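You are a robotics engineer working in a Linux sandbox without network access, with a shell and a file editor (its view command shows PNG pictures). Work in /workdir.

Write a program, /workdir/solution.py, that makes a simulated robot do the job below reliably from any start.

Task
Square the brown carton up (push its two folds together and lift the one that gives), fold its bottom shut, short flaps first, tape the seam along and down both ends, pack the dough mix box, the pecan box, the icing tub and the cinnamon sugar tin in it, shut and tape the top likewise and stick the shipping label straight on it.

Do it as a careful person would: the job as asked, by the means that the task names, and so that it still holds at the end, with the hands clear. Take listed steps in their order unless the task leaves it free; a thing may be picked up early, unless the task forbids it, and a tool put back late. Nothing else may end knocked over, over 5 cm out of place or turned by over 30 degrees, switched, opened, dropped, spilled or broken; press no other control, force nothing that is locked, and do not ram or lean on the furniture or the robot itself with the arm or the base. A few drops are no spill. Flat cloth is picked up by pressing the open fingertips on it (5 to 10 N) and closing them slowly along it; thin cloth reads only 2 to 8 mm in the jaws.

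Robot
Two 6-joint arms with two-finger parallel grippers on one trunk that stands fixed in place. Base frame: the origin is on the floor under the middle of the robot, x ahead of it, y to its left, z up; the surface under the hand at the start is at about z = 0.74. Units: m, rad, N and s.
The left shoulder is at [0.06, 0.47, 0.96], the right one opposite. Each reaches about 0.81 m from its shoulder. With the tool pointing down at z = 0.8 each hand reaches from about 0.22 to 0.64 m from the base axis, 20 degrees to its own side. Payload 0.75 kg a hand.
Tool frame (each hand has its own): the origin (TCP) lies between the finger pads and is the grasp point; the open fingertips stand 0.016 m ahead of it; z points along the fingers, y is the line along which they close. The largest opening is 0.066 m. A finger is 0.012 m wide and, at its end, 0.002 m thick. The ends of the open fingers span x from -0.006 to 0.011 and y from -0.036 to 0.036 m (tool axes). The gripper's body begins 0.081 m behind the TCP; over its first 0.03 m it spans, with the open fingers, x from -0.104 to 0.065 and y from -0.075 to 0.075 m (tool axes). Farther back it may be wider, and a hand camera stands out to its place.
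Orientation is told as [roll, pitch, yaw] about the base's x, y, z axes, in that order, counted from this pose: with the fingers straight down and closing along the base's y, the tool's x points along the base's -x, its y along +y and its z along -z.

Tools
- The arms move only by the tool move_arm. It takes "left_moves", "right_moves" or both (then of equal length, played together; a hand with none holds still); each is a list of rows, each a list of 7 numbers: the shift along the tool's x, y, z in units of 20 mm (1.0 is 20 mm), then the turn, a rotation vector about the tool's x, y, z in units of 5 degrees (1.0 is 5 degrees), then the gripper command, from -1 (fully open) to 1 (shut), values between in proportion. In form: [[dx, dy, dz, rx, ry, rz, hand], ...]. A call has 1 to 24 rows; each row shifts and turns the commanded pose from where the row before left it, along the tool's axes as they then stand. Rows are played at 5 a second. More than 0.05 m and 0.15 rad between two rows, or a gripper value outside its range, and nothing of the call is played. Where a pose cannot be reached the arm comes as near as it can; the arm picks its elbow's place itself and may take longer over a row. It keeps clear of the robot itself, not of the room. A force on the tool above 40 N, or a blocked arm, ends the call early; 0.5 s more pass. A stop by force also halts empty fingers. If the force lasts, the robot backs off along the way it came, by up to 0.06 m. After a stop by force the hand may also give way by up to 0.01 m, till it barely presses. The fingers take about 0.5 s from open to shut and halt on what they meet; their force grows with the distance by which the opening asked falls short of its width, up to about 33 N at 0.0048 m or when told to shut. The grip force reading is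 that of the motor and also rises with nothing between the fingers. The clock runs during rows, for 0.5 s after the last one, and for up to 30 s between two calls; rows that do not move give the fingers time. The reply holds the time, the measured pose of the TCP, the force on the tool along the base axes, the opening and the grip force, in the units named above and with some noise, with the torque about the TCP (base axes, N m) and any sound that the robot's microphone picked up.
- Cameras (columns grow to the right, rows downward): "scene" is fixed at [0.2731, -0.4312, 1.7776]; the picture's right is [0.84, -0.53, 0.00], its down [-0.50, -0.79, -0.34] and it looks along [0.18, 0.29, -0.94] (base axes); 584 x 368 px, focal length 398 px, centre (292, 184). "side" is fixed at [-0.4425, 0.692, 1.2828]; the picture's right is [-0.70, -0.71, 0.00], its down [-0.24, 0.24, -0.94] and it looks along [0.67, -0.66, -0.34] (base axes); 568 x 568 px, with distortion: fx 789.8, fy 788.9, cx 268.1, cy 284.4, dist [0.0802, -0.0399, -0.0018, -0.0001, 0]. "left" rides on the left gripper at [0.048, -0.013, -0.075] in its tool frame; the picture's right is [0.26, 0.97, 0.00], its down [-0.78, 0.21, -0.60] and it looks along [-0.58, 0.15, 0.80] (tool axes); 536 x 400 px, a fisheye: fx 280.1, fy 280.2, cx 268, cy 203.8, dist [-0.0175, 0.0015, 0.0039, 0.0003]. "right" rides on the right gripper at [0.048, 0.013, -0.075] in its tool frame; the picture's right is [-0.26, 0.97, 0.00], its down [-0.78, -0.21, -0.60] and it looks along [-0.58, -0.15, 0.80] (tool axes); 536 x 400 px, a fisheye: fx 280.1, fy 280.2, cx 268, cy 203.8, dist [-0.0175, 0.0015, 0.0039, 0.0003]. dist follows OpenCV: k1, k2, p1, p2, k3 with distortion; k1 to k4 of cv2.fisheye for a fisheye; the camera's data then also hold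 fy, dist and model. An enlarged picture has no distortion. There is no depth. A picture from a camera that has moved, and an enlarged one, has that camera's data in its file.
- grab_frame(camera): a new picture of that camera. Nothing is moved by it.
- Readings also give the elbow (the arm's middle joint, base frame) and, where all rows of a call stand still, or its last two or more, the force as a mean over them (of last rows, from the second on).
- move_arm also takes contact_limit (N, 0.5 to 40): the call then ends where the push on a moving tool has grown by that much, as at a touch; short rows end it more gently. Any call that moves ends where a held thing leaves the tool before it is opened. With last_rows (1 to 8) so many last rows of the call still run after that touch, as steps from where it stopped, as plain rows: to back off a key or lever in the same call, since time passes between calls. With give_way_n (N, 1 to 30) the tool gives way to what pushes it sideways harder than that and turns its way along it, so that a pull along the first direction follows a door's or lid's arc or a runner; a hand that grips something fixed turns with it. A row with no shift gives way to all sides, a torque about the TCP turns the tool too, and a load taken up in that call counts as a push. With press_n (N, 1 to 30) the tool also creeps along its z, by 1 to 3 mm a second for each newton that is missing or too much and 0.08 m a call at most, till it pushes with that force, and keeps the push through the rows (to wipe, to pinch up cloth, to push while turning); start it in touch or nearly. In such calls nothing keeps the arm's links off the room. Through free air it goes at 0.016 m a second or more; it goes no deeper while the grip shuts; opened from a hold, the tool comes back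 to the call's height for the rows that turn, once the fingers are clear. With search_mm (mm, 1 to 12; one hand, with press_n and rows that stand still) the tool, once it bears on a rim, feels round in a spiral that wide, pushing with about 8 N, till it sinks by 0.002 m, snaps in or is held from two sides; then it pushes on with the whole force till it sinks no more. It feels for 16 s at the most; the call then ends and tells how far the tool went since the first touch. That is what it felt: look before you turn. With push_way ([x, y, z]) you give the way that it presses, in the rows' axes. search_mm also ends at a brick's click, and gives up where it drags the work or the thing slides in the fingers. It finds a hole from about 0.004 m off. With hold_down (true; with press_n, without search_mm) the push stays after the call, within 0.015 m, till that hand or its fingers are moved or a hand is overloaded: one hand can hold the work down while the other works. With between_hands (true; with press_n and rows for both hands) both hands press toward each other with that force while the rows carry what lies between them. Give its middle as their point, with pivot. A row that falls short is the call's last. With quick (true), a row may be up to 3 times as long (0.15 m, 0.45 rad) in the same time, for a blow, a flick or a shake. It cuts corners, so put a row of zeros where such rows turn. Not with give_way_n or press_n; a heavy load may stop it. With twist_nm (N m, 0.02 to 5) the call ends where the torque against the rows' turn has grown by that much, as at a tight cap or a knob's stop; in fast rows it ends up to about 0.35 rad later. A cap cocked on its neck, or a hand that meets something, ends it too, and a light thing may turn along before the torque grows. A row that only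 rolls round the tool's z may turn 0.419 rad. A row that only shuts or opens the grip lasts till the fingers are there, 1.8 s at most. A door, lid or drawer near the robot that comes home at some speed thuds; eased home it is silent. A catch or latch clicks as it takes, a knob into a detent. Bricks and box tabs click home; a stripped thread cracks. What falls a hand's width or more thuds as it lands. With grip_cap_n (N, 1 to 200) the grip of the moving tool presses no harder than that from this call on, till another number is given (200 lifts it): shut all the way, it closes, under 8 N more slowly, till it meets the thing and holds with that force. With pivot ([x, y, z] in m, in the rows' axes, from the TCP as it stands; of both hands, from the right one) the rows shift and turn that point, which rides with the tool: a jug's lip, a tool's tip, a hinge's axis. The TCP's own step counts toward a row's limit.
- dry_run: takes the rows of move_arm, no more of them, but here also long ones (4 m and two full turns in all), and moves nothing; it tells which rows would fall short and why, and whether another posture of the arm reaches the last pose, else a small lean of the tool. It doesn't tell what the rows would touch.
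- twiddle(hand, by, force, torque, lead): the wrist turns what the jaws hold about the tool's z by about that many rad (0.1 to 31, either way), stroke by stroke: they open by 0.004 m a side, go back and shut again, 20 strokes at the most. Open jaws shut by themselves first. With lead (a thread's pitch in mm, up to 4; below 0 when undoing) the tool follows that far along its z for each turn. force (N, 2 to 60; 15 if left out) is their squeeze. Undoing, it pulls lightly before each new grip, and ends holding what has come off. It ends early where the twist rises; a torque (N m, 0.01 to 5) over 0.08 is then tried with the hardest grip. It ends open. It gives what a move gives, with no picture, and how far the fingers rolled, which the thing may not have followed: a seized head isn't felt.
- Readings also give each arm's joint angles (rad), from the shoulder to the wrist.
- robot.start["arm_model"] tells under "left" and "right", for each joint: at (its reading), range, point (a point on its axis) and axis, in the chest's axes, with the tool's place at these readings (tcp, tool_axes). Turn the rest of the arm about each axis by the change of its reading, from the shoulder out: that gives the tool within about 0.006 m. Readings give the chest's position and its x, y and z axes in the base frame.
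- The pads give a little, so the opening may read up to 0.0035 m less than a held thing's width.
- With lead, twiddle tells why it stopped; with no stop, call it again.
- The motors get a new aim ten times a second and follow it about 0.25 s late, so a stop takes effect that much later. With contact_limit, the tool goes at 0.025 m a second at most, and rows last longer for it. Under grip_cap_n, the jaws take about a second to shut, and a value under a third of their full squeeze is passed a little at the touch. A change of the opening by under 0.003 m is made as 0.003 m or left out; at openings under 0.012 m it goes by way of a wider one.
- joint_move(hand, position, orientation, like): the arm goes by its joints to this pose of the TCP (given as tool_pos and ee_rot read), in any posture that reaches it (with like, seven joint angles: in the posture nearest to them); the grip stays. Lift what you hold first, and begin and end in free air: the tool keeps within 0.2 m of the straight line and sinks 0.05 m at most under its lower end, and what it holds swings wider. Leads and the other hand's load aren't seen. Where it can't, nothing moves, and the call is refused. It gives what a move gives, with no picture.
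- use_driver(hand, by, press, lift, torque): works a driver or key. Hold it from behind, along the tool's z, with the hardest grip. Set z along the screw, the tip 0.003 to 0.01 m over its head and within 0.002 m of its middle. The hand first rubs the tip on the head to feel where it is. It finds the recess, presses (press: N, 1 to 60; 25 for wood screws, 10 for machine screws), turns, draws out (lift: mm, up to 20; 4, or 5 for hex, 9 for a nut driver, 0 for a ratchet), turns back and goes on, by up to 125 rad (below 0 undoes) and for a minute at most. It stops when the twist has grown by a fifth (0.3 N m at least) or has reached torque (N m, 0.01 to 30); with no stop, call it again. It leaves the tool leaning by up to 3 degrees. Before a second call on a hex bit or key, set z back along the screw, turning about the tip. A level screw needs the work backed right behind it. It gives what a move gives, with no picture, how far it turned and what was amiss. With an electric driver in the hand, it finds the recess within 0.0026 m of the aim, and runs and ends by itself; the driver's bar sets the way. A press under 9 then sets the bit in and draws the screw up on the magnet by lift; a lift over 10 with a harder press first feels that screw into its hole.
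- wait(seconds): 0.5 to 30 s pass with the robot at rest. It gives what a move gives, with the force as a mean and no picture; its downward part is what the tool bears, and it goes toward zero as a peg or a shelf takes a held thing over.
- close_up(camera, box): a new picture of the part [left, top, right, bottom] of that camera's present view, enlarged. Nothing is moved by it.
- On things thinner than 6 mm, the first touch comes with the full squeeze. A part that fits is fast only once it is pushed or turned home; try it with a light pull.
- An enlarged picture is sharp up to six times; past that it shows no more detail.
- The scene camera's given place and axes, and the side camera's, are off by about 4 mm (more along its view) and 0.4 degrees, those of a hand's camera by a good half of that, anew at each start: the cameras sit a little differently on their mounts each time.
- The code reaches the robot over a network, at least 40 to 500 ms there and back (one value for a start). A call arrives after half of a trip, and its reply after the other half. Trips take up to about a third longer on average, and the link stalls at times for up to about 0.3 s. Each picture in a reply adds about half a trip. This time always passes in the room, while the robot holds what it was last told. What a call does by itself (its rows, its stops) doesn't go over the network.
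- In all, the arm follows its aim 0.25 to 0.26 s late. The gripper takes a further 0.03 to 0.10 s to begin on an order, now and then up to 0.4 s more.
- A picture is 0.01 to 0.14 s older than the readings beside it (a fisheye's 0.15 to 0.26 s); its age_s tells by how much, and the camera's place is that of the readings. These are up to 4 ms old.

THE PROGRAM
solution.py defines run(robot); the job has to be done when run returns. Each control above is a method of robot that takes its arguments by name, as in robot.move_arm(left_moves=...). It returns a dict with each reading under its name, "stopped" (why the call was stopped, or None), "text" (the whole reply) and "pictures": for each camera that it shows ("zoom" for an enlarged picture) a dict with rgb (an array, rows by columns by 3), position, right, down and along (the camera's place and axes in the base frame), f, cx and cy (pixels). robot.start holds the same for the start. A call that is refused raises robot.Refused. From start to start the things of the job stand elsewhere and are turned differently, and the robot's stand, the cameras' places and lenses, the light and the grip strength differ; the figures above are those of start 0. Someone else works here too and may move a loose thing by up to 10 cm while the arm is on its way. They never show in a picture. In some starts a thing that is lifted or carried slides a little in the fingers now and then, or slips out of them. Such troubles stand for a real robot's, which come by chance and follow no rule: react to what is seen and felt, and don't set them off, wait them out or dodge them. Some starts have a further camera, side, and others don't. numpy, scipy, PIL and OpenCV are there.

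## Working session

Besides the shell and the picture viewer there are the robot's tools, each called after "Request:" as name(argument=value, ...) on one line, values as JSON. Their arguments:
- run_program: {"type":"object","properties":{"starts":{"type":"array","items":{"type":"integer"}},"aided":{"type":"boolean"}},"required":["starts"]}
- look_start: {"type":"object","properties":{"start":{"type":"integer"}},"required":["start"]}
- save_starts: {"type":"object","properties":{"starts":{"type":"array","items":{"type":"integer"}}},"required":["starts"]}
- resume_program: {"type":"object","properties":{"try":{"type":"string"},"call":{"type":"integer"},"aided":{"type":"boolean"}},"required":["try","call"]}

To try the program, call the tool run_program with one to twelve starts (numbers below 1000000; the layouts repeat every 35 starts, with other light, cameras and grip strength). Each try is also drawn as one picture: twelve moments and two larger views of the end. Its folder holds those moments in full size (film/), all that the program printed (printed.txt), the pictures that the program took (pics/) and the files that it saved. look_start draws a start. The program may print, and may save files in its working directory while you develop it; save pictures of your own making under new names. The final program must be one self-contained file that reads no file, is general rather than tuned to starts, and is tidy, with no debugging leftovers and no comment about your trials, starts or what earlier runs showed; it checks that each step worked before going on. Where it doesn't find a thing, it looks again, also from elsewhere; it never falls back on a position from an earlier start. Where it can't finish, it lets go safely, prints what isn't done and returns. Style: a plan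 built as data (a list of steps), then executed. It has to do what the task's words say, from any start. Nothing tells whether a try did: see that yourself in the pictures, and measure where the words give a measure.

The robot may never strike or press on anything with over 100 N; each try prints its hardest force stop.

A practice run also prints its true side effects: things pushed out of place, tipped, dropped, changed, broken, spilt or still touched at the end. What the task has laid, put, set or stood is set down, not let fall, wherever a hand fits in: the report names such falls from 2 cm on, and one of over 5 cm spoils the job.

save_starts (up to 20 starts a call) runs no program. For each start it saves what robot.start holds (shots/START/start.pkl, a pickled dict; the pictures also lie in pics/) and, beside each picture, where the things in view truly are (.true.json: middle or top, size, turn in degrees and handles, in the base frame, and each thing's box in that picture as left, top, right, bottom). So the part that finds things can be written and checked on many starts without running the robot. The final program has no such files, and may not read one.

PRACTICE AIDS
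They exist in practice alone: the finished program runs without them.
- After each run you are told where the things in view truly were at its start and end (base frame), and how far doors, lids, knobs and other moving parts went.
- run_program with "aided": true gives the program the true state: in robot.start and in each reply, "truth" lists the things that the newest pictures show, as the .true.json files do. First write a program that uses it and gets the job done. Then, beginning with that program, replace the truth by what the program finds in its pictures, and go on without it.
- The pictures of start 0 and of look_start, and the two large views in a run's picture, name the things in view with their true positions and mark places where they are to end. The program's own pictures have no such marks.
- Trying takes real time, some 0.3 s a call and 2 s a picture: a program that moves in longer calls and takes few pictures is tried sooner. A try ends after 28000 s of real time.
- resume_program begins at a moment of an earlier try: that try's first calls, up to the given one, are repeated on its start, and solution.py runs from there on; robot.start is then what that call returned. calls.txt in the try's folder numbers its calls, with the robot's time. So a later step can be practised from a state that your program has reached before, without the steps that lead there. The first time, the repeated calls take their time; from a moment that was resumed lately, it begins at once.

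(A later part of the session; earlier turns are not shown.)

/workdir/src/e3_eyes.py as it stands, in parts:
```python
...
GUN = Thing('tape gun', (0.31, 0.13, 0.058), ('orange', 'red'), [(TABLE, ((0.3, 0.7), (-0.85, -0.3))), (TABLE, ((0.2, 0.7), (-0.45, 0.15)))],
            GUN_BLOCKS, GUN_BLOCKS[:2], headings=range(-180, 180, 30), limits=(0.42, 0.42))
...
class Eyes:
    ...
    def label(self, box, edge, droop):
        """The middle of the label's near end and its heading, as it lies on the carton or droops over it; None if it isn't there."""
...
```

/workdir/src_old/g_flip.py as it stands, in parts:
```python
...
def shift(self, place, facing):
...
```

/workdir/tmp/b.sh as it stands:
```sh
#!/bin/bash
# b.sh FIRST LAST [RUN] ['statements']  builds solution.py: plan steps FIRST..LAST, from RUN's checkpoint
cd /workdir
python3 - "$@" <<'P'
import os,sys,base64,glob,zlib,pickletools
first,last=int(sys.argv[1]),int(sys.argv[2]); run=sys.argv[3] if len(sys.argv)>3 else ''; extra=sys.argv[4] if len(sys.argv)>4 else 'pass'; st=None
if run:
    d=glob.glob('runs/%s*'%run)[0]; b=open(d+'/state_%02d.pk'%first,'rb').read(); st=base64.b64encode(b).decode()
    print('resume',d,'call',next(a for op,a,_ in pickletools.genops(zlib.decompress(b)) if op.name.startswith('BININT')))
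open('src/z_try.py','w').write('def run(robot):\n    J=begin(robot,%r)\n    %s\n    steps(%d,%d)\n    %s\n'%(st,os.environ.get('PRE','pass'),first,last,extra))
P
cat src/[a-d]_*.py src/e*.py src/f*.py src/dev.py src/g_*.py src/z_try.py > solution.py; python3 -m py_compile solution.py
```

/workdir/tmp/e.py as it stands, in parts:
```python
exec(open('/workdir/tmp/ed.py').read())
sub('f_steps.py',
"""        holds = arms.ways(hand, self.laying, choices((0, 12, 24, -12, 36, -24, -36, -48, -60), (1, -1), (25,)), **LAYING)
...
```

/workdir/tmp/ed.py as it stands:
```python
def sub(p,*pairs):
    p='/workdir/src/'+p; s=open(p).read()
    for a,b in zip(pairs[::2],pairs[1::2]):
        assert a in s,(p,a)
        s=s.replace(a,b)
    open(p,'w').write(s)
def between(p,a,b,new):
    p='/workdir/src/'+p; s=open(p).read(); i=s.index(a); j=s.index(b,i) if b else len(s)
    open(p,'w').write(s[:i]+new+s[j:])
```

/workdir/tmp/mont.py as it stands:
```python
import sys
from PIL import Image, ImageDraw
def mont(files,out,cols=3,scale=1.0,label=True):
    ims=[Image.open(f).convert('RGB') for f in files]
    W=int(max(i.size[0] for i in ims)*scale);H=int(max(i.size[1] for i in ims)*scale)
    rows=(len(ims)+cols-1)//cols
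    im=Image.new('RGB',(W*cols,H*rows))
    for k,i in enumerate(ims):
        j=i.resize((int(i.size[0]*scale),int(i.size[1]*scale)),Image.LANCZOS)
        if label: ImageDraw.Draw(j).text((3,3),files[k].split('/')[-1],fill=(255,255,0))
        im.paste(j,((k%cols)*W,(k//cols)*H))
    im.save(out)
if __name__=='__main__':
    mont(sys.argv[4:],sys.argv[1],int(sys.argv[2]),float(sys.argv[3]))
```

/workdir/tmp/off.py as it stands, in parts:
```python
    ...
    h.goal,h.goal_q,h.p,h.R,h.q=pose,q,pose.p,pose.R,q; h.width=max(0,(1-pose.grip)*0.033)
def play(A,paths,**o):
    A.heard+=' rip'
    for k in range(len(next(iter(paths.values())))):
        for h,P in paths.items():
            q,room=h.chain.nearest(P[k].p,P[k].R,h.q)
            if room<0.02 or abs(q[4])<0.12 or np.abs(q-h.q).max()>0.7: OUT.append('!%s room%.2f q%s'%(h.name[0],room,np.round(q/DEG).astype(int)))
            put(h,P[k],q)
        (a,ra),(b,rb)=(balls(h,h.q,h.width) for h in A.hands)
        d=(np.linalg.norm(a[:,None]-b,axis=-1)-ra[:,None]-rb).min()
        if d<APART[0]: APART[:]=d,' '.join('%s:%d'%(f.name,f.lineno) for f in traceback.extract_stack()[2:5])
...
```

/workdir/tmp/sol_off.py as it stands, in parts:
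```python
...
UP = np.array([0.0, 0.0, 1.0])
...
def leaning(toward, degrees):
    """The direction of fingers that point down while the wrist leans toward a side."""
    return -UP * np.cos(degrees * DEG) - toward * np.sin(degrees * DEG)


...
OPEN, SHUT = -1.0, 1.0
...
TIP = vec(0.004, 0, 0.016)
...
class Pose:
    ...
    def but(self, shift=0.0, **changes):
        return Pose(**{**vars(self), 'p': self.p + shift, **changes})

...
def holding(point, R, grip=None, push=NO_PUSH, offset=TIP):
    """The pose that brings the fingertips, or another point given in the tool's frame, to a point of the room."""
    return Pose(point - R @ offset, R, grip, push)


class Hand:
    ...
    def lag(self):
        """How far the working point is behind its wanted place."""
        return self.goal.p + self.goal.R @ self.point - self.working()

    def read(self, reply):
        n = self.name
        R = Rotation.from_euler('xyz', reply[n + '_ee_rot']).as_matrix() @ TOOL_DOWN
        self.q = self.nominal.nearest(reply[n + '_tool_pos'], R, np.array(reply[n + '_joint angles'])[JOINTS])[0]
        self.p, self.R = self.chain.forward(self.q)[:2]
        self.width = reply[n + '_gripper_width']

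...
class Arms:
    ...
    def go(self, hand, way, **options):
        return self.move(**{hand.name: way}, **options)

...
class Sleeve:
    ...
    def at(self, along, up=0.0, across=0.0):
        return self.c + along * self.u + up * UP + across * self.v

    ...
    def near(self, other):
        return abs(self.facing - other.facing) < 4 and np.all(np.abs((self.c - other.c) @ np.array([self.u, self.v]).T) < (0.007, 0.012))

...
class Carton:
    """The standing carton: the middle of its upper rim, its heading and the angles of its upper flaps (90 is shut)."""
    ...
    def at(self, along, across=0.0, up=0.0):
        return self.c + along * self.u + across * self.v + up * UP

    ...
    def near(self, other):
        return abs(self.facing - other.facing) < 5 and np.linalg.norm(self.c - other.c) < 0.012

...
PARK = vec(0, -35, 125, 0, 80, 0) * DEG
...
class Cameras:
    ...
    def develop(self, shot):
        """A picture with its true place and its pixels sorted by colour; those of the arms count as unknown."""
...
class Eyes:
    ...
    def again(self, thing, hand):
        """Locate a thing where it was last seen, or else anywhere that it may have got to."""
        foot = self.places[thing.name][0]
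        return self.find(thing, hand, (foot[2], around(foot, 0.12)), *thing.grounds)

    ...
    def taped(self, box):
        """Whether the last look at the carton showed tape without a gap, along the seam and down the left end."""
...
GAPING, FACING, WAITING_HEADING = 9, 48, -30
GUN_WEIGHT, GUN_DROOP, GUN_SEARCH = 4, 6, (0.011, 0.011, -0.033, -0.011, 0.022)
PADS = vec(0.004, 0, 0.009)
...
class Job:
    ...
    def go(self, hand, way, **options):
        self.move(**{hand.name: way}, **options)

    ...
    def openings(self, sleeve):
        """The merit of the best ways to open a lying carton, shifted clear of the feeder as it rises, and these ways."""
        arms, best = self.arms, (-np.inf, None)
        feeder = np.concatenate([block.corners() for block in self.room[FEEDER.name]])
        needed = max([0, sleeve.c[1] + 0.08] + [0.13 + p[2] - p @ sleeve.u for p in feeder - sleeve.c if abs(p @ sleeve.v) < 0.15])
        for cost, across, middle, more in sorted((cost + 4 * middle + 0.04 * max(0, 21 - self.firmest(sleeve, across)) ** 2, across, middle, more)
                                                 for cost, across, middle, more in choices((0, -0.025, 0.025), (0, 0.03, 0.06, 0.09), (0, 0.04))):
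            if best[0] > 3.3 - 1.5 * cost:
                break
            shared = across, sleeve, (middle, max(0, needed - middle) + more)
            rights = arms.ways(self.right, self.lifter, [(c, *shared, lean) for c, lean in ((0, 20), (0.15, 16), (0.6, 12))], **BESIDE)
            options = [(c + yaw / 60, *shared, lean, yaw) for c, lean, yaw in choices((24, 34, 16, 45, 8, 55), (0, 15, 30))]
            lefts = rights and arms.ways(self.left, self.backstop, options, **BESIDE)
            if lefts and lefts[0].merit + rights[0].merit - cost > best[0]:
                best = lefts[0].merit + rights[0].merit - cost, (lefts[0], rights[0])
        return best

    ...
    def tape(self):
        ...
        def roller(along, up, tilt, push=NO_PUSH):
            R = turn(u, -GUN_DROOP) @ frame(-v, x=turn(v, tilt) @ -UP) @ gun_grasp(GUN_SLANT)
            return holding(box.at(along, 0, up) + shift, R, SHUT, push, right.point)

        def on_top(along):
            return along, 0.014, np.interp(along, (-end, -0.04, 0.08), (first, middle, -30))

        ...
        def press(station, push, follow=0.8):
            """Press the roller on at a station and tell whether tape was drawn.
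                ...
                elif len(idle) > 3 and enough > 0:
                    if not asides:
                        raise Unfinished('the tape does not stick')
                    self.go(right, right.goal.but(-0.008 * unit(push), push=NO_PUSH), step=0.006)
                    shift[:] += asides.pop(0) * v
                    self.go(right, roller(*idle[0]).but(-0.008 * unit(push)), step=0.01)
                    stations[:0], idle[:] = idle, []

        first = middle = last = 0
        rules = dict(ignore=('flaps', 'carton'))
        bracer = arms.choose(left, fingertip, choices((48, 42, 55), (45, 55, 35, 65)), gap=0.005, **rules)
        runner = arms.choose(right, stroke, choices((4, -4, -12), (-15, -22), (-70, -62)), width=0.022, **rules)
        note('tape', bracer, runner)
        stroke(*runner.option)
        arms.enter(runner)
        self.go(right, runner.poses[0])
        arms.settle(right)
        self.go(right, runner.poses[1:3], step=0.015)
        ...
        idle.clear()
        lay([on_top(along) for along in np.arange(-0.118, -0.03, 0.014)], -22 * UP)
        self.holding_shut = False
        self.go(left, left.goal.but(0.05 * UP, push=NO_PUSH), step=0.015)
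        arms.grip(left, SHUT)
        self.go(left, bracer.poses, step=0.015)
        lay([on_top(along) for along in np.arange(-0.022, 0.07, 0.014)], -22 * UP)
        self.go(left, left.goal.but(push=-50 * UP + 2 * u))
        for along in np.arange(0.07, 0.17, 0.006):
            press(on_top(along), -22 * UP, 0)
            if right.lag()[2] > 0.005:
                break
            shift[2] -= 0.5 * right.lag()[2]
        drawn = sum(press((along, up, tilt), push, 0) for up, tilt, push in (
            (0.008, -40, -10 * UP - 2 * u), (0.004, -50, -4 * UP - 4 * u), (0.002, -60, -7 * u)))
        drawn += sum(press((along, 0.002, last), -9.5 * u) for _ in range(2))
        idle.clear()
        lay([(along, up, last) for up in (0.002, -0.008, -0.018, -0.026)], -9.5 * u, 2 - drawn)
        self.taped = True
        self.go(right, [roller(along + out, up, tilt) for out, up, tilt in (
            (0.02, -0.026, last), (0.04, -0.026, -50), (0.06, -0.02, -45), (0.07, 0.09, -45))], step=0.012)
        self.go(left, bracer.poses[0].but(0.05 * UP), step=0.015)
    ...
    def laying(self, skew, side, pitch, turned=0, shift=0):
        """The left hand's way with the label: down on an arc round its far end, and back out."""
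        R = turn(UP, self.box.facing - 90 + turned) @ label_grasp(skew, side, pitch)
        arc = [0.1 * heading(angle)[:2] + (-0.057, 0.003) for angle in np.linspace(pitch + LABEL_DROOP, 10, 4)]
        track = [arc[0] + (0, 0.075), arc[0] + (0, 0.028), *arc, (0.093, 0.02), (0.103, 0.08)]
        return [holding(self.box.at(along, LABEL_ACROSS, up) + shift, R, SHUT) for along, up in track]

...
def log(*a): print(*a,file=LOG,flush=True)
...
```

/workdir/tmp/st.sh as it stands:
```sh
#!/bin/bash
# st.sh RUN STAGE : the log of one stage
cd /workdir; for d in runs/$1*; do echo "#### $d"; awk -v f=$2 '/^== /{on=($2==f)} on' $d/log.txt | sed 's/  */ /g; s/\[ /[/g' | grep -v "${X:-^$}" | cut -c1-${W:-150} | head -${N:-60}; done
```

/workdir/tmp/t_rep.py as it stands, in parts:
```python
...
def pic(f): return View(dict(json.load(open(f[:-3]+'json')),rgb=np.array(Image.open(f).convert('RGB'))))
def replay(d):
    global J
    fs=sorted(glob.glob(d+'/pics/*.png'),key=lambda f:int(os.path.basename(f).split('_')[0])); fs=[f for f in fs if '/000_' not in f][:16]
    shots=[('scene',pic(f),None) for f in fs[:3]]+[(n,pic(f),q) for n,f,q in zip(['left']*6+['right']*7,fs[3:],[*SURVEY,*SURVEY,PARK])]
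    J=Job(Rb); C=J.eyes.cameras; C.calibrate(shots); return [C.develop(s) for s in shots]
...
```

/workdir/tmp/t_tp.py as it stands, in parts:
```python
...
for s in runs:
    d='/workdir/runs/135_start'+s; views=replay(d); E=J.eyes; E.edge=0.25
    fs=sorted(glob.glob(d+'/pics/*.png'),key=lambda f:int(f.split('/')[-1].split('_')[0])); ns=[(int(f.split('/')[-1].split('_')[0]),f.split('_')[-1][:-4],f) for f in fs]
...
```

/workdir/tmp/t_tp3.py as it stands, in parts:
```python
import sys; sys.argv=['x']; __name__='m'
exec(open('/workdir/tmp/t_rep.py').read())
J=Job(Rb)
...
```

```bash
cd /workdir; N=75 W=100 tmp/st.sh 134_start218 18 | sed -n '18,62p'
```

```text
-0.118 0.019 #868 vuz[8 -98 23] lag[0 -2 4] w21.7 GUN-11,-160,156/t90
-0.118 0.014 #869 vuz[5 -99 20] lag[3 0 2] w21.7 *rip GUN-13,-150,157/t90
-0.118 0.014 #870 vuz[5 -101 20] lag[3 1 0] w21.7 GUN-14,-151,157/t90
-0.104 0.014 #871 vuz[5 -93 20] lag[3 7 0] w21.7 GUN-15,-136,159/t90
-0.090 0.014 #872 vuz[4 -79 20] lag[4 8 0] w21.7 *rip GUN-15,-114,161/t90
-0.076 0.014 #873 vuz[4 -64 19] lag[4 6 0] w21.7 GUN-17,-92,163/t90
-0.062 0.014 #874 vuz[4 -46 19] lag[4 3 0] w21.7 *rip GUN-17,-69,164/t90
-0.048 0.014 #875 vuz[4 -33 19] lag[4 3 0] w21.7 *rip GUN-16,-48,165/t90
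-0.034 0.014 #876 vuz[4 -21 19] lag[4 5 0] w21.7 *rip GUN-16,-29,165/t90
-0.022 0.014 #880 vuz[6 -7 19] lag[2 4 0] w21.7 Fb90 GUN-15,-13,165/t90
-0.008 0.014 #881 vuz[4 8 19] lag[4 2 0] w21.7 *rip GUN-16,7,165/t90
0.006 0.014 #882 vuz[4 22 19] lag[4 3 0] w21.7 *rip GUN-15,26,165/t90
0.020 0.014 #883 vuz[4 37 18] lag[4 2 0] w21.7 GUN-15,45,165/t90
0.034 0.014 #884 vuz[4 49 18] lag[4 4 1] w21.7 *rip GUN-15,62,165/t90
0.048 0.014 #885 vuz[4 63 17] lag[4 3 0] w21.7 GUN-16,81,164/t89
0.062 0.014 #886 vuz[3 78 17] lag[5 3 1] w21.7 GUN-15,100,163/t89
0.070 0.014 #888 vuz[3 86 16] lag[5 3 1] w21.7 GUN-16,111,163/t89
0.076 0.014 #889 vuz[3 90 16] lag[5 4 1] w21.7 GUN-15,117,162/t89
0.082 0.014 #890 vuz[3 96 15] lag[5 5 1] w21.7 GUN-15,124,162/t89
0.088 0.014 #891 vuz[3 101 15] lag[5 5 1] w21.7 GUN-15,130,161/t89
0.094 0.014 #892 vuz[3 106 15] lag[5 6 1] w21.7 GUN-15,135,161/t89
0.100 0.014 #893 vuz[3 112 14] lag[5 6 1] w22.0 GUN-15,141,161/t89
0.106 0.014 #894 vuz[2 118 14] lag[6 6 1] w22.0 GUN-15,148,161/t89
0.112 0.014 #895 vuz[3 124 13] lag[5 6 1] w22.0 GUN-15,154,160/t90
0.118 0.014 #896 vuz[1 141 6] lag[7 -5 8] w21.7 GUN-18,166,152/t90
0.118 0.008 #897 vuz[0 136 -5] lag[8 0 12] w21.7 *snap GUN-16,186,136/t90
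0.118 0.004 #898 vuz[5 134 -5] lag[3 3 9] w21.7 GUN-12,207,124/t92
0.118 0.002 #899 vuz[9 130 -5] lag[-1 6 7] w21.7 *rip GUN-7,226,108/t94
0.118 0.002 #900 vuz[11 127 -5] lag[-3 9 6] w22.0 GUN-5,227,104/t94
0.118 0.002 #901 vuz[11 125 -6] lag[-3 4 8] w22.4 *rip GUN-5,224,101/t93
0.118 0.002 #902 vuz[11 124 -7] lag[-3 2 9] w22.4 GUN-6,224,100/t93
0.118 -0.008 #903 vuz[11 123 -13] lag[-3 2 5] w22.4 GUN-6,222,94/t93
0.118 -0.018 #904 vuz[11 122 -24] lag[-3 1 6] w22.7 *rip BOX455,-112,797/y-45/t90 GUN-6,221,82/t94
0.118 -0.026 #905 vuz[12 121 -32] lag[-4 0 6] w22.7 GUN-6,220,74/t94
off #907 vuz[4 193 85] lag[4 -2 4] w22.7 *snap BOX454,-112,797/y-45/t90 GUN-13,258,215/t91
 gun back [0.0008 0.0025 0. ] 0.3000000000000007
 Carton [0.396 -0.17 44.72 90. 90. 90. 90. ] [0.91 0.03 0.12] | BOX454,-112,797/y-45/t90 lw92
 seam 99999999999999999400000 99999999999999999300000 98998697998988999800000
UNF #933 the seam is not taped all along @ check_tape:1972
failed #934 |l e[-1 0 0] F[-2 8 -3] w65.8 |r e[-1 -1 0] F[2 -1 4] w65.8 cin36,-55,-69/0 dou-44,-45,-
 Carton [0.396 -0.17 44.72 90. 90. 90. 89.52 ] [0.91 0.03 0.12] | BOX454,-112,797/y-45/t90 lw92
gun r (0,0,15) m2.00
gun #965 |l e[0 -1 1] F[-1 3 -1] w65.8 |r e[-1 -1 -1] F[4 -4 -9] w21.7 Fb90 GUN-232,-342,219/t4
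 Carton [0.396 -0.173 44.72 90. 90. 90. 89.52 ] [0.9 0.06 0.08] | BOX454,-112,797/y-45/t90 lw92
tape l (48,45) m1.95 | r (4,-15,-62) m1.92
```

```bash
cd /workdir; cat > tmp/t_lat.py <<'P'
import re,glob,numpy as np,sys
for d in sorted(glob.glob('runs/%s_*'%sys.argv[1])):
    est=box=None; rows=[]; stage=None
    for l in open(d+'/log.txt'):
        if l.startswith('=='): stage=l.split()[1]
        m=re.search(r'Carton \[\s*(\S+)\s+(\S+)\s+(\S+)',l)
        if m and not rows: est=[float(x) for x in m.groups()]
        m=re.search(r'BOX(-?\d+),(-?\d+),(\d+)/y(-?\d+)',l)
        if m: box=[float(x) for x in m.groups()]
        m=re.search(r'GUN(-?\d+),(-?\d+),(-?\d+)/t(\d+)',l)
        if m: g=[float(x) for x in m.groups()]
        m=re.match(r'(-?0\.\d+) (-?0\.\d+) #(\d+) vuz\[\s*(-?\d+)\s+(-?\d+)\s+(-?\d+)\].* w(\S+)',l)
        if m:
            h=lambda a:np.array([np.cos(np.radians(a)),np.sin(np.radians(a))])
            P=np.array(est[:2])*1000+g[0]*h(est[2])+g[1]*h(est[2]+90)
            f=(box[3]+90+90)%180-90; f=f if f>0 else f+180
            c=np.array(box[:2]); s=np.sign((c-np.array(est[:2])*1000)@h(f)); c=c-s*87*h(f)
            rows.append((float(m[1]),float(m[2]),(P-c)@h(f),g[3],float(m[7]),'rip' in l,float(m[6]),float(m[4])))
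        if l.startswith('off #'):
            top=[r for r in rows if r[1]==0.014]; near=[r for r in rows if r[0]<-0.13]; far=[r for r in rows if r[0]>0.1 and r[1]<0.003]
            pick=lambda a:min(top,key=lambda r:abs(r[0]-a))
            print(d[-3:],stage,'n',len(near),len(top),'| near v %.0f>%.0f t%.0f'%(near[0][2],near[-1][2],near[0][3]),'| top v',*['%.0f'%pick(a)[2] for a in (-0.1,0,0.06,0.1)],'t%.0f'%pick(0.06)[3],'w',*['%.1f'%pick(a)[4] for a in (-0.1,0,0.06,0.1)],'z%.0f'%pick(0.06)[6],'| far v %.0f t%.0f'%far[-1][2:4],''.join('r' if r[5] else '.' for r in top))
            rows=[]
P
python3 tmp/t_lat.py 134
```

```text
214 8 n 9 25 | near v -3>-6 t92 | top v -16 -13 -12 -9 t90 w 21.8 21.8 22.1 22.8 z9 | far v -0 t94 r..rr.rrr.r.rr.r....r....
214 18 n 9 30 | near v -2>-4 t92 | top v -11 -13 -3 -3 t90 w 21.8 21.8 22.4 22.8 z9 | far v 8 t94 r..rr.rr..r...r.r.r...r..r....
216 8 n 9 24 | near v 8>8 t93 | top v -6 -14 -15 -18 t92 w 21.7 21.7 21.7 22.3 z7 | far v -13 t95 r..r.rrr.rrr.r.r...r....
216 18 n 9 26 | near v -2>-1 t93 | top v -9 -6 -5 -5 t91 w 21.7 21.7 21.7 22.0 z9 | far v 6 t95 r..rr.rr.rr.r.r.r...r.....
218 8 n 10 24 | near v 0>-1 t90 | top v -11 -11 -8 -8 t90 w 21.7 21.7 21.7 21.7 z16 | far v -1 t94 ...rr.rr.rr.rr.r..r.....
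218 18 n 11 24 | near v -3>-1 t90 | top v -10 -10 -10 -11 t89 w 21.7 21.7 21.7 22.0 z17 | far v -2 t94 r..r.rrr.rr.r...........
218 18 n 11 32 | near v -8>-10 t89 | top v -17 8 6 8 t87 w 21.7 21.7 21.7 22.0 z16 | far v 17 t92 .....r.rrr...r.r.rr.rr.r...r....
219 8 n 9 29 | near v -1>-3 t91 | top v -10 -15 -7 -7 t90 w 21.8 21.8 22.2 22.6 z10 | far v -0 t94 ...r..r..r....rr.r..r...r....
219 18 n 10 26 | near v 7>5 t92 | top v -2 -1 -2 0 t90 w 21.8 21.8 21.8 22.6 z12 | far v 11 t94 r..rr.rr.rr.r.r..r...r....
224 8 n 10 24 | near v 3>2 t91 | top v -9 -8 -7 -7 t90 w 21.6 21.6 21.9 21.9 z12 | far v 1 t94 r..rr.rr.rr.rr.r...r....
224 18 n 10 25 | near v -2>-1 t92 | top v -8 -4 -2 -1 t90 w 21.6 21.6 21.6 22.1 z15 | far v 10 t94 r..rr.rr.rr.rr.r...r.....
226 8 n 11 30 | near v 5>1 t91 | top v -13 -7 -8 -8 t90 w 21.8 21.8 22.5 23.0 z10 | far v -3 t94 r..rr.r....r.rr.r.r...r..r....
226 18 n 24 31 | near v 18>3 t93 | top v -8 -4 -5 -9 t90 w 21.8 22.5 22.8 23.0 z14 | far v -0 t94 r..r.r....rr..r.rr.r...r...r...
228 8 n 9 25 | near v 12>6 t91 | top v -3 -12 -14 -15 t91 w 21.7 21.7 22.7 23.0 z5 | far v -16 t94 r..r.rrr.rr.r.r....r.r...
228 18 n 10 26 | near v -1>-2 t91 | top v -12 -11 -11 -11 t90 w 21.7 21.7 22.4 23.0 z9 | far v 0 t94 r..rr.rr.rr.r.r...r..r....
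231 8 n 10 25 | near v 8>4 t93 | top v -7 -8 -10 -9 t91 w 21.8 21.8 23.0 23.0 z8 | far v -1 t94 ...rr.rr.rr.r.r..r...r...
231 18 n 9 25 | near v -3>-6 t92 | top v -12 -7 -6 -5 t90 w 21.8 21.8 23.0 23.0 z7 | far v 8 t93 r..rr.rr.r.r.rr..r...r...
232 8 n 10 24 | near v 2>3 t91 | top v -9 -10 -10 -11 t90 w 21.6 21.6 21.6 22.0 z12 | far v -3 t94 r..r.rrr.rr.rr.r..r.....
232 18 n 10 25 | near v -10>-10 t91 | top v -16 -12 -9 -8 t89 w 21.6 21.6 22.0 22.3 z14 | far v 4 t94 r..rr.r.rrr.rr.r....r....
239 8 n 11 30 | near v -6>-7 t90 | top v -17 -7 -3 -2 t90 w 21.7 21.7 22.0 22.4 z14 | far v 5 t94 .......rr.rr.rr.r.r.r...r.....
241 8 n 11 29 | near v 2>1 t90 | top v -12 -15 -5 -5 t90 w 21.8 21.8 21.8 22.4 z13 | far v 2 t94 r..rr.rr.r....r.r.rr....r....
241 18 n 11 26 | near v 10>9 t91 | top v 0 -2 -3 -4 t90 w 21.8 21.8 21.8 22.4 z14 | far v 3 t94 r..r.rrr.rr.r.r.r....r....
```

```bash
cd /workdir; python3 - <<'P'
exec(open('/workdir/tmp/ed.py').read())
sub('f_steps.py',"GUN_WEIGHT, GUN_DROOP, GUN_SEARCH = 4, 6, (0.011, 0.011, -0.033, -0.011, 0.022)",
"GUN_WEIGHT, GUN_DROOP, GUN_SEARCH = 4, 6, (0.011, -0.022, 0.033, -0.044, 0.022)\nGUN_SWAY = 0.0003  # How far the roller gives way sideways for each newton that it is pressed down with.",
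"return holding(box.at(along, 0, up) + shift, R, SHUT, push, right.point)","return holding(box.at(along, -GUN_SWAY * push[2], up) + shift, R, SHUT, push, right.point)",
"""        first = middle = last = 0
""","""        def roll_off(along):
            \"\"\"Roll on till the roller drops over the far edge, and tell where; a stretch that draws no tape is rolled again.\"\"\"
            laid, sidesteps = idle[0][0], [0.009, -0.018]
            while along < 0.17:
                if press(on_top(along), -22 * UP, 0):
                    laid = along
                if along > laid + 0.033 and sidesteps:
                    shift[:] += sidesteps.pop(0) * v
                    self.go(right, [roller(*on_top(a)).but(0.014 * UP) for a in (along + 0.01, laid)], step=0.01)
                    along = laid
                elif right.lag()[2] > 0.005:
                    break
                else:
                    shift[2] -= 0.5 * right.lag()[2]
                    along += 0.006
            return along

        first = middle = last = 0
""",
"""        for along in np.arange(0.07, 0.17, 0.006):
            press(on_top(along), -22 * UP, 0)
            if right.lag()[2] > 0.005:
                break
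            shift[2] -= 0.5 * right.lag()[2]
""","""        along = roll_off(0.07)
""",
"((0, 20), (0.15, 16), (0.6, 12))","((0, 20), (0.8, 16))")
P
tmp/b.sh 0 21; cp solution.py tmp/sol_off.py; sed -i 's/^def play(A,paths,\*\*o):/def play(A,paths,**o):/' tmp/off.py
(S='range(0,35,2)' REP=1 SOL=sol_off.py python3 tmp/off.py "$(cat tmp/sweep.txt)" > tmp/o1.txt 2>&1 & S='range(1,35,2)' REP=1 SOL=sol_off.py python3 tmp/off.py "$(cat tmp/sweep.txt)" > tmp/o2.txt 2>&1; wait); cat tmp/o1.txt tmp/o2.txt | cut -c1-190
```

```text
0 B(15,-7,-4) T(-12,8,4) |195 stage:4 <lambda>:25 smooth_label:2117 4s
2 B(0,-6,4) T(-10,2,2) |194 stage:4 <lambda>:25 smooth_label:2117 4s
4 B(28,0,6) T(-10,3,-1) |192 stage:4 <lambda>:25 smooth_label:2117 4s
6 B(12,-5,-0) T(-3,12,1) |193 stage:4 <lambda>:25 smooth_label:2117 4s
8 B(3,15,-1) T(7,9,-1) |192 stage:4 <lambda>:25 smooth_label:2117 4s
10 B(28,-9,4) T(-8,0,-4) |191 stage:4 <lambda>:25 smooth_label:2117 4s
12 B(0,13,-2) T(-8,-4,-3) |191 stage:4 <lambda>:25 smooth_label:2117 4s
14 B(23,-4,3) T(9,3,0) |193 stage:4 <lambda>:25 smooth_label:2117 4s
16 B(13,-2,-3) T(-4,3,-5) |190 stage:4 <lambda>:25 smooth_label:2117 4s
18 B(6,7,-1) T(-10,11,1) |193 stage:4 <lambda>:25 smooth_label:2117 4s
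20 B(1,-1,-3) T(1,-2,-4) |191 stage:4 <lambda>:25 smooth_label:2117 4s
22 B(5,-9,-3) T(4,-1,5) |195 stage:4 <lambda>:25 smooth_label:2117 4s
24 B(3,-3,2) T(0,2,1) |193 stage:4 <lambda>:25 smooth_label:2117 4s
26 B(10,-8,-3) T(5,8,0) |193 stage:4 <lambda>:25 smooth_label:2117 4s
28 B(24,12,4) T(-11,-11,-2) |192 stage:4 <lambda>:25 smooth_label:2117 4s
30 B(-1,-2,-3) T(2,7,4) |194 stage:4 <lambda>:25 smooth_label:2117 4s
32 B(-4,2,-0) T(-4,4,5) |195 stage:4 <lambda>:25 smooth_label:2117 4s
34 B(-10,11,-2) T(4,-0,3) |192 stage:4 <lambda>:25 lay_label:2077 4s
1 B(10,14,-3) T(11,-5,-1) |192 stage:4 <lambda>:25 smooth_label:2117 4s
3 B(-7,-8,4) T(2,-10,-1) |192 stage:4 <lambda>:25 smooth_label:2117 4s
5 B(22,9,1) T(-5,-11,-1) |192 stage:4 <lambda>:25 smooth_label:2117 4s
7 B(15,12,4) T(-7,-5,4) |186 stage:4 <lambda>:25 lay_label:2077 4s
9 B(25,-6,2) T(7,5,4) |191 stage:4 <lambda>:25 lay_label:2077 4s
11 B(-5,-0,2) T(-11,-8,4) |185 stage:4 <lambda>:25 lay_label:2077 4s
13 B(25,11,4) T(-6,-10,4) |181 stage:4 <lambda>:25 lay_label:2077 4s
15 B(18,9,-1) T(-11,2,-4) |191 stage:4 <lambda>:25 smooth_label:2117 4s
17 B(24,-10,2) T(-3,-7,-1) |192 stage:4 <lambda>:25 smooth_label:2117 4s
19 B(7,13,-1) T(-11,-5,2) |189 stage:4 <lambda>:25 lay_label:2077 4s
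21 B(21,3,3) T(-10,3,5) |194 stage:4 <lambda>:25 lay_label:2077 4s
23 B(18,4,-3) T(-9,4,4) |194 stage:4 <lambda>:25 smooth_label:2117 4s
25 B(-4,-15,-2) T(-3,-12,-3) |191 stage:4 <lambda>:25 smooth_label:2117 4s
27 B(18,-6,-3) T(-4,10,3) |194 stage:4 <lambda>:25 smooth_label:2117 4s
29 B(-8,0,1) T(-6,-9,-5) |190 stage:4 <lambda>:25 smooth_label:2117 4s
31 B(26,-13,3) T(-1,4,-5) |190 stage:4 <lambda>:25 smooth_label:2117 4s
33 B(8,2,5) T(-6,2,-1) |192 stage:4 <lambda>:25 smooth_label:2117 4s
```

```bash
cd /workdir; for s in 253 269; do ls runs/135_start$s; tail -8 runs/135_start$s/calls.txt; cat runs/135_start$s/printed.txt | tail -5; ls -t runs/135_start$s/pics | head -8 | tr '\n' ' '; ls -l --time-style=full-iso runs/135_start$s/pics | sort -k7 | tail -2 | cut -c25-; done; for s in 248 250 262 279; do ls -l --time-style=full-iso runs/135_start$s/pics | sort -k7 | tail -1 | cut -c25-; done; dmesg 2>/dev/null | tail -5
```

```text
pics
printed.txt
solution.py
000_left.json 000_left.png 000_right.json 000_right.png 000_scene.json 000_scene.png 000_side.json 000_side.png     194 1970-01-01 00:00:00.000000000 +0000 999_zoom.json
 302500 1970-01-01 00:00:00.000000000 +0000 999_zoom.png
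pics
printed.txt
solution.py
Setback: the right arm was stopped on its way: stopped (right hand): the force on the tool passed its limit at 40 N (the readings are from after the stop); the commanded pose is now the measured one.
000_left.json 000_left.png 000_right.json 000_right.png 000_scene.json 000_scene.png 000_side.json 000_side.png     200 1970-01-01 00:00:00.000000000 +0000 957_zoom.json
 293766 1970-01-01 00:00:00.000000000 +0000 957_zoom.png
 298570 1970-01-01 00:00:00.000000000 +0000 999_right.png
 270346 1970-01-01 00:00:00.000000000 +0000 996_zoom.png
 303533 1970-01-01 00:00:00.000000000 +0000 995_right.png
 285864 1970-01-01 00:00:00.000000000 +0000 976_left.pngtail: cannot open 'runs/135_start253/calls.txt' for reading: No such file or directory
tail: cannot open 'runs/135_start269/calls.txt' for reading: No such file or directory
```

```bash
cd /workdir; for s in 253 269 248 250 260 262 270 271 273 275 279; do echo $s $(ls runs/135_start$s/pics | grep png | sort -n | tail -9 | sed 's/.png//' | tr '\n' ' ') $(tail -1 runs/135_start$s/calls.txt 2>/dev/null); done; N=40 W=130 tmp/st.sh 134_start218 19
```

```text
253 961_zoom 965_zoom 970_left 974_right 979_left 980_zoom 994_zoom 996_right 999_zoom
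269 922_zoom 927_zoom 931_left 934_right 939_left 940_zoom 950_zoom 952_right 957_zoom
248 1123_zoom 1125_right 1127_zoom 1136_zoom 1141_left 1144_right 1149_zoom 1151_left 1188_zoom 1126 1964.1 s joint_move
250 980_zoom 982_right 987_zoom 996_zoom 1001_left 1004_right 1009_zoom 1011_left 1045_zoom 989 1315.7 s joint_move
260 951_zoom 953_right 955_zoom 965_zoom 970_left 973_right 978_zoom 980_left 1019_zoom 965 1299.7 s joint_move
262 1163_zoom 1165_right 1169_zoom 1179_zoom 1184_left 1187_right 1192_zoom 1194_left 1230_zoom 1163 2080.4 s joint_move
270 1005_zoom 1007_right 1012_zoom 1021_zoom 1026_left 1029_right 1034_zoom 1036_left 1072_zoom 1016 1418.9 s joint_move
271 1022_zoom 1024_right 1028_zoom 1037_zoom 1043_left 1046_right 1050_zoom 1052_left 1085_zoom 1026 1671.8 s joint_move
273 1008_zoom 1010_right 1014_zoom 1023_zoom 1028_left 1031_right 1035_zoom 1037_left 1077_zoom 1020 1485.7 s joint_move
275 1118_zoom 1120_right 1123_zoom 1133_zoom 1138_left 1141_right 1146_zoom 1148_left 1178_zoom 1107 1684.7 s joint_move
279 945_zoom 947_right 952_zoom 961_zoom 966_left 969_right 974_zoom 976_left 1011_zoom 956 1348.3 s joint_move
#### runs/134_start218
== 19 stick the label on #1083
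label l (-36,-1,30) m3.32
pinched #1096 |l e[2 2 3] F[7 -9 -7] w0.0 FEED618,90/y-56 LAB598,77,825/y-56/t0 cin36,-55,-69/0 dou-43,-45,-70/0 ici-37,57,-75/0 p
approach l (-36,-1,40) m1.69
 REFUSED it found no way there; nothing moved [50 43 46 2 42 15] from [53 41 62 -37 44 -72]
 Carton [0.395 -0.165 44.24 90. 90. 90. 90. ] [0.68 0.05 0.13] | BOX454,-112,797/y-45/t90 LAB376,-215,968/y-135/t52 lw92
 label [0.329 -0.208 -41.92 50.388] [0.95 0.03] | BOX454,-112,797/y-45/t90 LAB380,-213,920/y-135/t51 lw92
 label [0.355 -0.185 -45.64 51.612] [0.64 0.33] | BOX454,-112,797/y-45/t90 LAB403,-194,921/y-138/t51 lw92
UNF #1112 the label is not in the hand @ lay_label:2027
failed #1113 |l e[0 0 -2] F[16 -20 -2] w0.0 Kb90 Kt90 LAB403,-194,921/y-138/t51
 Carton [0.396 -0.17 44.72 90. 90. 90. 90. ] [0.9 0.06 0.11] | BOX454,-112,797/y-45/t90 LAB249,53,1013/y118/t93 lw92
 label feeder [0.5559 0.0606 15. ] 0.66 0.42
 label feeder [0.5544 0.0615 15.3 ] 0.66 0.42
 label feeder [0.6892 0.0549 72.5 ] 0.68 0.27
 label feeder [0.4915 0.1499 1.2 ] 0.54 0.37
 label feeder [0.6137 0.0865 28.3 ] 0.57 0.33
 (-36, -1, 40) fl1 room -1.93@7 q5 76@2 jump 0.12 gap 45@1 [] q[56 69 12 123 -85 7]
 (-36, -1, 40) fl0 room -1.93@7 q5 74@2 jump 0.12 gap 45@1 [] q[56 69 12 -57 84 -173]
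 (-36, -1, 30) fl1 room -2.00@7 q5 79@2 jump 0.11 gap 24@1 [] q[57 71 12 115 -86 4]
 (-36, -1, 30) fl0 room -2.00@7 q5 77@2 jump 0.11 gap 24@1 [] q[57 71 12 -65 85 -176]
UNF #1158 the left hand has no free way within its reach @ fetch_label:1994 reach_for:1692 plan:1985 choose:2181 choose:500
failed #1159 |l e[0 0 -1] F[8 -5 -4] w65.8 FEED618,90/y-56 LAB505,271,840/y109/t97 rt90
 Carton [0.396 -0.17 45.2 90. 90. 90. 90. ] [0.9 0.06 0.11] | BOX454,-112,797/y-45/t90 LAB236,53,1012/y124/t79 lw92
 label feeder [0.7001 0.1226 -83.5 ] 0.73 0.37
 label feeder [0.7001 0.1226 -83.5 ] 0.72 0.37
 (12, 1, 40) fl1 room 0.24@2 q5 42@2 jump 0.21 gap -13@2 ['leaflet'] q[14 56 60 -121 -42 -9]
 (12, 1, 30) fl1 room 0.22@2 q5 44@2 jump 0.22 gap -14@2 ['leaflet'] q[12 57 64 -102 -44 -25]
 (12, 1, 30) fl0 room 0.01@7 q5 43@2 jump 0.22 gap -14@2 ['leaflet'] q[8 40 65 63 52 174]
 (12, 1, 20) fl1 room 0.17@2 q5 50@4 jump 0.22 gap -17@2 ['leaflet'] q[11 60 65 -87 -50 -37]
UNF #1193 the left hand has no free way within its reach @ fetch_label:1994 reach_for:1700 plan:1985 choose:2181 choose:500
failed #1194 |l e[1 1 0] F[5 -5 -6] w65.8 Fb90 Ft90 LAB544,177,841/y152/t98 cin35,-55,-69/0 dou-44,-45,-70/0 ici-36,57,-75/0 pec39
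 Carton [0.396 -0.17 45.2 90. 90. 90. 90. ] [0.9 0.06 0.11] | BOX454,-112,797/y-45/t90 LAB251,54,1012/y102/t98 lw92
 (12, 1, 40) fl1 room 0.33@2 q5 32@2 jump 0.22 gap -3@2 ['leaflet'] q[16 51 70 -116 -32 -9]
 (12, 1, 30) fl1 room 0.31@2 q5 35@2 jump 0.23 gap -5@2 ['leaflet'] q[14 52 74 -91 -35 -32]
 (12, 1, 30) fl0 room 0.03@7 q5 34@2 jump 0.23 gap -5@2 ['leaflet'] q[10 33 77 67 41 173]
 (12, 1, 20) fl1 room 0.26@2 q5 42@4 jump 0.23 gap -6@2 ['leaflet'] q[13 55 76 -74 -43 -47]
UNF #1215 the left hand has no free way within its reach @ fetch_label:1994 reach_for:1692 plan:1985 choose:2181 choose:500
failed #1216 Kb90 LAB250,507,984/y157/t92 rb90
 Carton [0.397 -0.17 45.2 90. 90. 90. 90. ] [0.9 0.16 0.12] | BOX454,-112,797/y-45/t90 LAB240,32,1020/y25/t118 lw92
UNF #1229 the carton is not to be seen as it should be @ fetch_label:1989 look:1237 carton:1099
```

```bash
cd /workdir; tmp/b.sh 19 21 134_start218
```

```text
resume runs/134_start218 call 1083
```

Request:
resume_program(try="134_start218", call=1083, aided=true)

```text
start 218: the program ran to its end; ended at 1595 s after 92 calls; force stops 0; side effects: none; picture: runs/136_start218/film.png
truly, at the start (base frame, m): brown carton middle [0.467, -0.194, 0.742], turned -104.0 degrees; dough mix box middle [0.404, 0.221, 0.779], turned -79.0 degrees; brown carton inside top [0.419, -0.182, 0.828], turned -104.0 degrees; pecan box middle [0.325, 0.114, 0.771], turned -79.0 degrees; icing tub middle [0.311, 0.234, 0.774], turned -82.0 degrees; cinnamon sugar tin middle [0.419, 0.107, 0.78], turned -82.0 degrees; shipping label middle [0.596, 0.075, 0.815], turned -56.0 degrees; packing board middle [0.364, 0.172, 0.742], turned -82.0 degrees; brown carton front bottom flap middle [0.371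, -0.17, 0.742], turned to 0.0 degrees (shut 90.0, open 0.0); brown carton left bottom flap middle [0.383, -0.137, 0.749], turned to 0.0 degrees (shut 90.0, open 0.0); brown carton back bottom flap middle [0.33, -0.335, 0.752], turned to 0.0 degrees (shut 90.0, open 0.0); brown carton left wall middle [0.476, -0.16, 0.749], turned to 2.0 degrees (shut 90.0, open 0.0); brown carton back wall middle [0.426, -0.359, 0.752], turned to 178.0 degrees (shut 90.0, open 0.0); brown carton right bottom flap middle [0.326, -0.37, 0.745], turned to -0.0 degrees (shut 90.0, open 0.0); label feeder middle [0.617, 0.09, 0.777], turned -56.0 degrees; brown carton front top flap middle [0.563, -0.218, 0.742], turned to 0.0 degrees (shut 90.0, open 0.0)
truly, at the end (base frame, m): brown carton middle [0.454, -0.111, 0.797], turned -46.0 degrees; dough mix box middle [0.397, -0.232, 0.781], turned 135.0 degrees; brown carton inside top [0.392, -0.172, 0.748], turned -46.0 degrees; pecan box middle [0.386, -0.106, 0.773], turned 135.0 degrees; icing tub middle [0.33, -0.155, 0.776], turned 143.0 degrees; cinnamon sugar tin middle [0.459, -0.184, 0.782], turned 18.0 degrees; shipping label middle [0.368, -0.195, 0.855], turned -135.0 degrees; brown carton back top flap middle [0.357, -0.198, 0.853], turned to 89.9 degrees (shut 90.0, open 0.0); brown carton back wall middle [0.326, -0.228, 0.797], turned to 88.0 degrees (shut 90.0, open 0.0); brown carton right top flap middle [0.446, -0.225, 0.849], turned to 89.9 degrees (shut 90.0, open 0.0); red tape gun middle [0.47, -0.58, 0.769], turned 26.0 degrees; brown carton right wall middle [0.475, -0.257, 0.797], turned to 92.0 degrees (shut 90.0, open 0.0); brown carton front top flap middle [0.423, -0.142, 0.853], turned to 90.2 degrees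 (shut 90.0, open 0.0); brown carton left top flap middle [0.334, -0.115, 0.849], turned to 89.9 degrees (shut 90.0, open 0.0); brown carton back bottom flap middle [0.357, -0.198, 0.742], turned to 90.0 degrees (shut 90.0, open 0.0); brown carton right bottom flap middle [0.446, -0.225, 0.745], turned to 89.7 degrees (shut 90.0, open 0.0)
truly, parts that move: brown carton front bottom flap turns from 90 (shut) to 0 (open) degrees: 0 at the start, -1.2 to 90.3 on the way, 90 at the end; brown carton left bottom flap turns from 90 (shut) to 0 (open) degrees: 0 at the start, 0 to 102.7 on the way, 89.7 at the end; brown carton back bottom flap turns from 90 (shut) to 0 (open) degrees: 0 at the start, -27.3 to 90.3 on the way, 90 at the end; brown carton left wall turns from 90 (shut) to 0 (open) degrees: 2 at the start, 2 to 135 on the way, 92 at the end; brown carton back wall turns from 90 (shut) to 0 (open) degrees: 178 at the start, 45 to 178 on the way, 88 at the end; brown carton right bottom flap turns from 90 (shut) to 0 (open) degrees: -0 at the start, -0 to 105 on the way, 89.7 at the end; brown carton front top flap turns from 90 (shut) to 0 (open) degrees: 0 at the start, -40.7 to 90.3 on the way, 90.2 at the end; brown carton left top flap turns from 90 (shut) to 0 (open) degrees: 0 at the start, 0 to 106.4 on the way, 89.9 at the end
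```

```bash
cd /workdir; sed 's/  */ /g' runs/136_start218/log.txt | cut -c1-150 | head -30
```

```text
== 19 stick the label on #1083
label l (-36,-1,30) m3.37
pinched #1098 |l e[3 1 3] F[ 9 -10 -6] w0.0 BOX454,-112,797/y-45/t90 FEED618,89/y-56 Fb90 Ft90 LAB596,77,825/y-55/t0 cin36,-55,-69/0 dou-43,-45,-70/0 
approach l (-36,-1,40) m1.73
 REFUSED it found no way there; nothing moved [50 43 46 3 42 14] from [ 53 41 62 -36 44 -73]
 Carton [ 0.396 -0.168 44.72 90. 90. 90. 90. ] [0.65 0.05 0.13] | BOX454,-112,797/y-45/t90 LAB380,-210,968/y-135/t52 lw92
 label [ 0.357 -0.182 -44.78 51. ] [0.56 0.04] | BOX454,-112,797/y-45/t90 LAB384,-209,923/y-134/t51 lw92
laid #1114 |l e[ 3 -1 3] F[ 2 -2 6] w0.0 Kb90 Kt90 LAB371,-198,867/y-135/t1 pec37,52,-78/0
== 20 press the label down #1117
 Carton [ 0.396 -0.17 44.72 90. 90. 90. 90. ] [0.78 0.19 0.14] | BOX454,-111,797/y-46/t90 LAB368,-195,855/y-135/t0 lw92
approach r (15,1) m1.96
 Carton [ 0.396 -0.173 43.52 90. 90. 90. 90. ] [0.8 0.19 0.11] | BOX454,-111,797/y-46/t90 LAB368,-195,855/y-135/t0 lw92
pressed #1143 |l e[ 0 -1 1] F[0 2 0] w65.8 |r e[0 0 0] F[ 3 3 -3] w39.5 BOX454,-111,797/y-46/t90 LAB368,-195,855/y-135/t0 cin35,-54,-69/0 ici-36,57,-7
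pressed #1151 |r e[-2 0 0] F[ 6 4 -3] w39.5 
pressed #1160 |r e[0 1 2] F[-1 0 -4] w39.5 lb90 lw92
 label [ 0.33 -0.153 -45.03 0. ] [0.96 0.02] | BOX454,-111,797/y-46/t90 LAB368,-195,855/y-135/t0 lw92
== 21 take the hands away #1167
```

View /workdir/runs/136_start218/film.png

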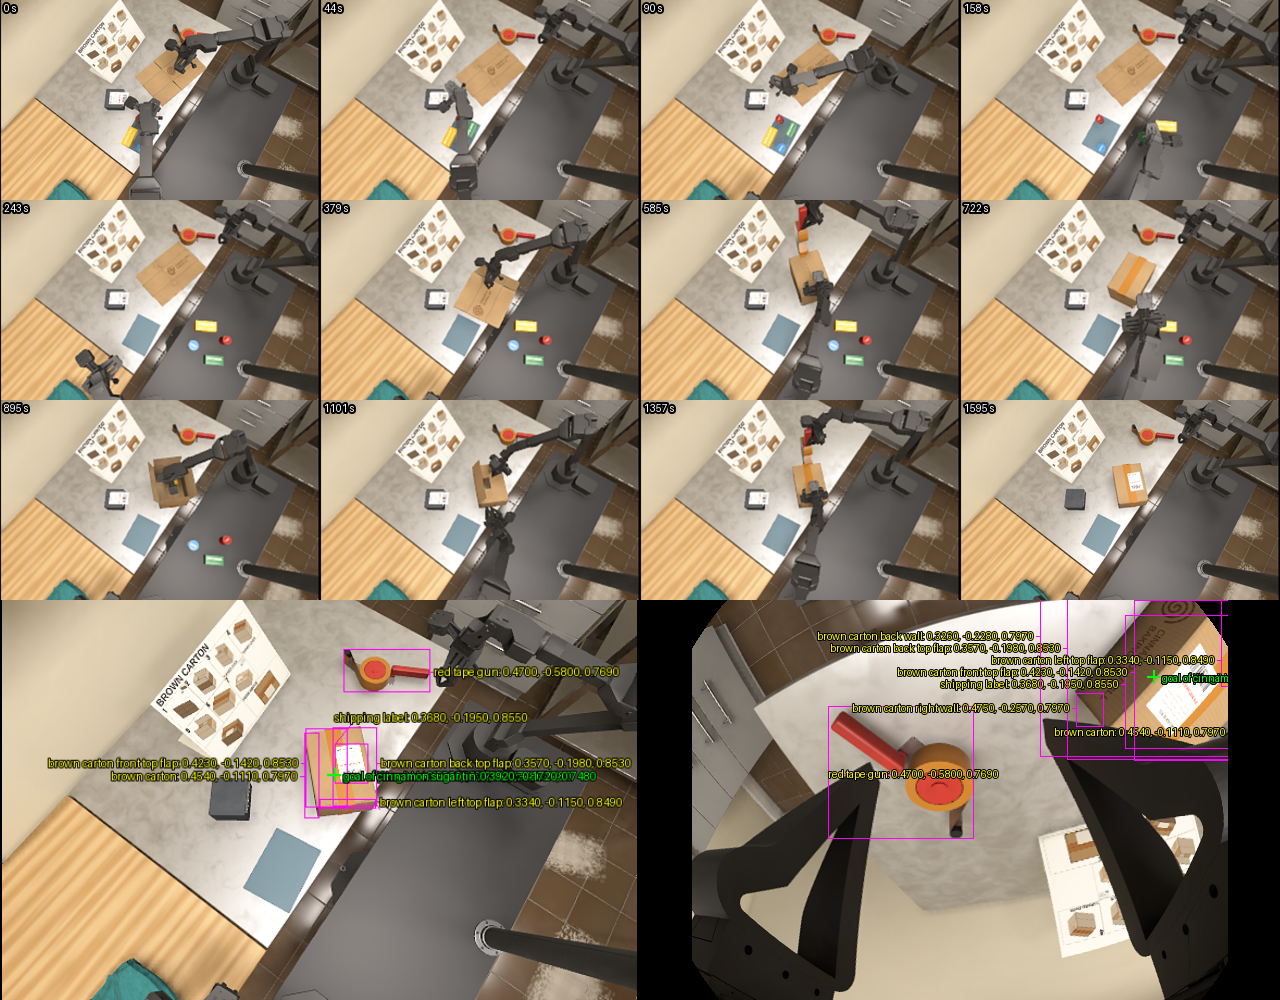

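```bash
cd /workdir; cat > tmp/t_ab.py <<'P'
import sys; runs=sys.argv[1:]; sys.argv=['x']; __name__='m'
exec(open('/workdir/tmp/t_rep.py').read())
def keep(t,v,*a): print(t,*[np.round(x,3) for x in a])
for s,n in (r.split(':') for r in runs):
    d='/workdir/runs/135_start'+s; views=replay(d); E=J.eyes; J.left.q=J.right.q=PARK
    box=Carton((0.394,-0.177,0.853),46,(90,90,90,90)); J.box=box
    v=E.cameras.develop(('scene',pic(d+'/pics/%s_zoom.png'%n),None)); E.cameras.look=lambda *a:v
    for pitch in (30,40):
        P=J.laying(-36,-1,pitch)[1]; meant=P.p+P.R@TIP-0.014*leaning(box.u,90-pitch)
        print(s,pitch,np.round(meant,3),E.label(box,meant,pitch+11))
P
(python3 tmp/t_ab.py 253:999 > tmp/o1.txt 2>&1 & python3 tmp/t_ab.py 269:957 > tmp/o2.txt 2>&1; wait); cat tmp/o1.txt tmp/o2.txt | cut -c1-170; python3 tmp/mont.py tmp/a.png 2 1 runs/135_start253/pics/999_zoom.png runs/135_start269/pics/957_zoom.png
```

```text
calib 2710 0.9254612546125461 0.11579040786298413
label [  0.354  -0.178 -45.75   41.   ] 0.639 0.141
253 30 [ 0.346 -0.183  0.957] (array([ 0.3538, -0.1781,  0.9566]), np.float64(-45.75))
label [  0.356  -0.191 -45.75   49.852] 0.765 0.061
253 40 [ 0.356 -0.193  0.971] (array([ 0.3556, -0.1908,  0.9707]), np.float64(-45.75))
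calib 3095 0.9583198707592891 0.137281798385877
label [  0.345  -0.17  -47.75   44.895] 0.811 0.008
269 30 [ 0.346 -0.183  0.957] (array([ 0.3454, -0.1699,  0.9566]), np.float64(-47.75))
label [  0.357  -0.193 -47.75   82.301] 0.713 0.054
269 40 [ 0.356 -0.193  0.971] (array([ 0.3571, -0.1928,  0.9707]), np.float64(-47.75))
```

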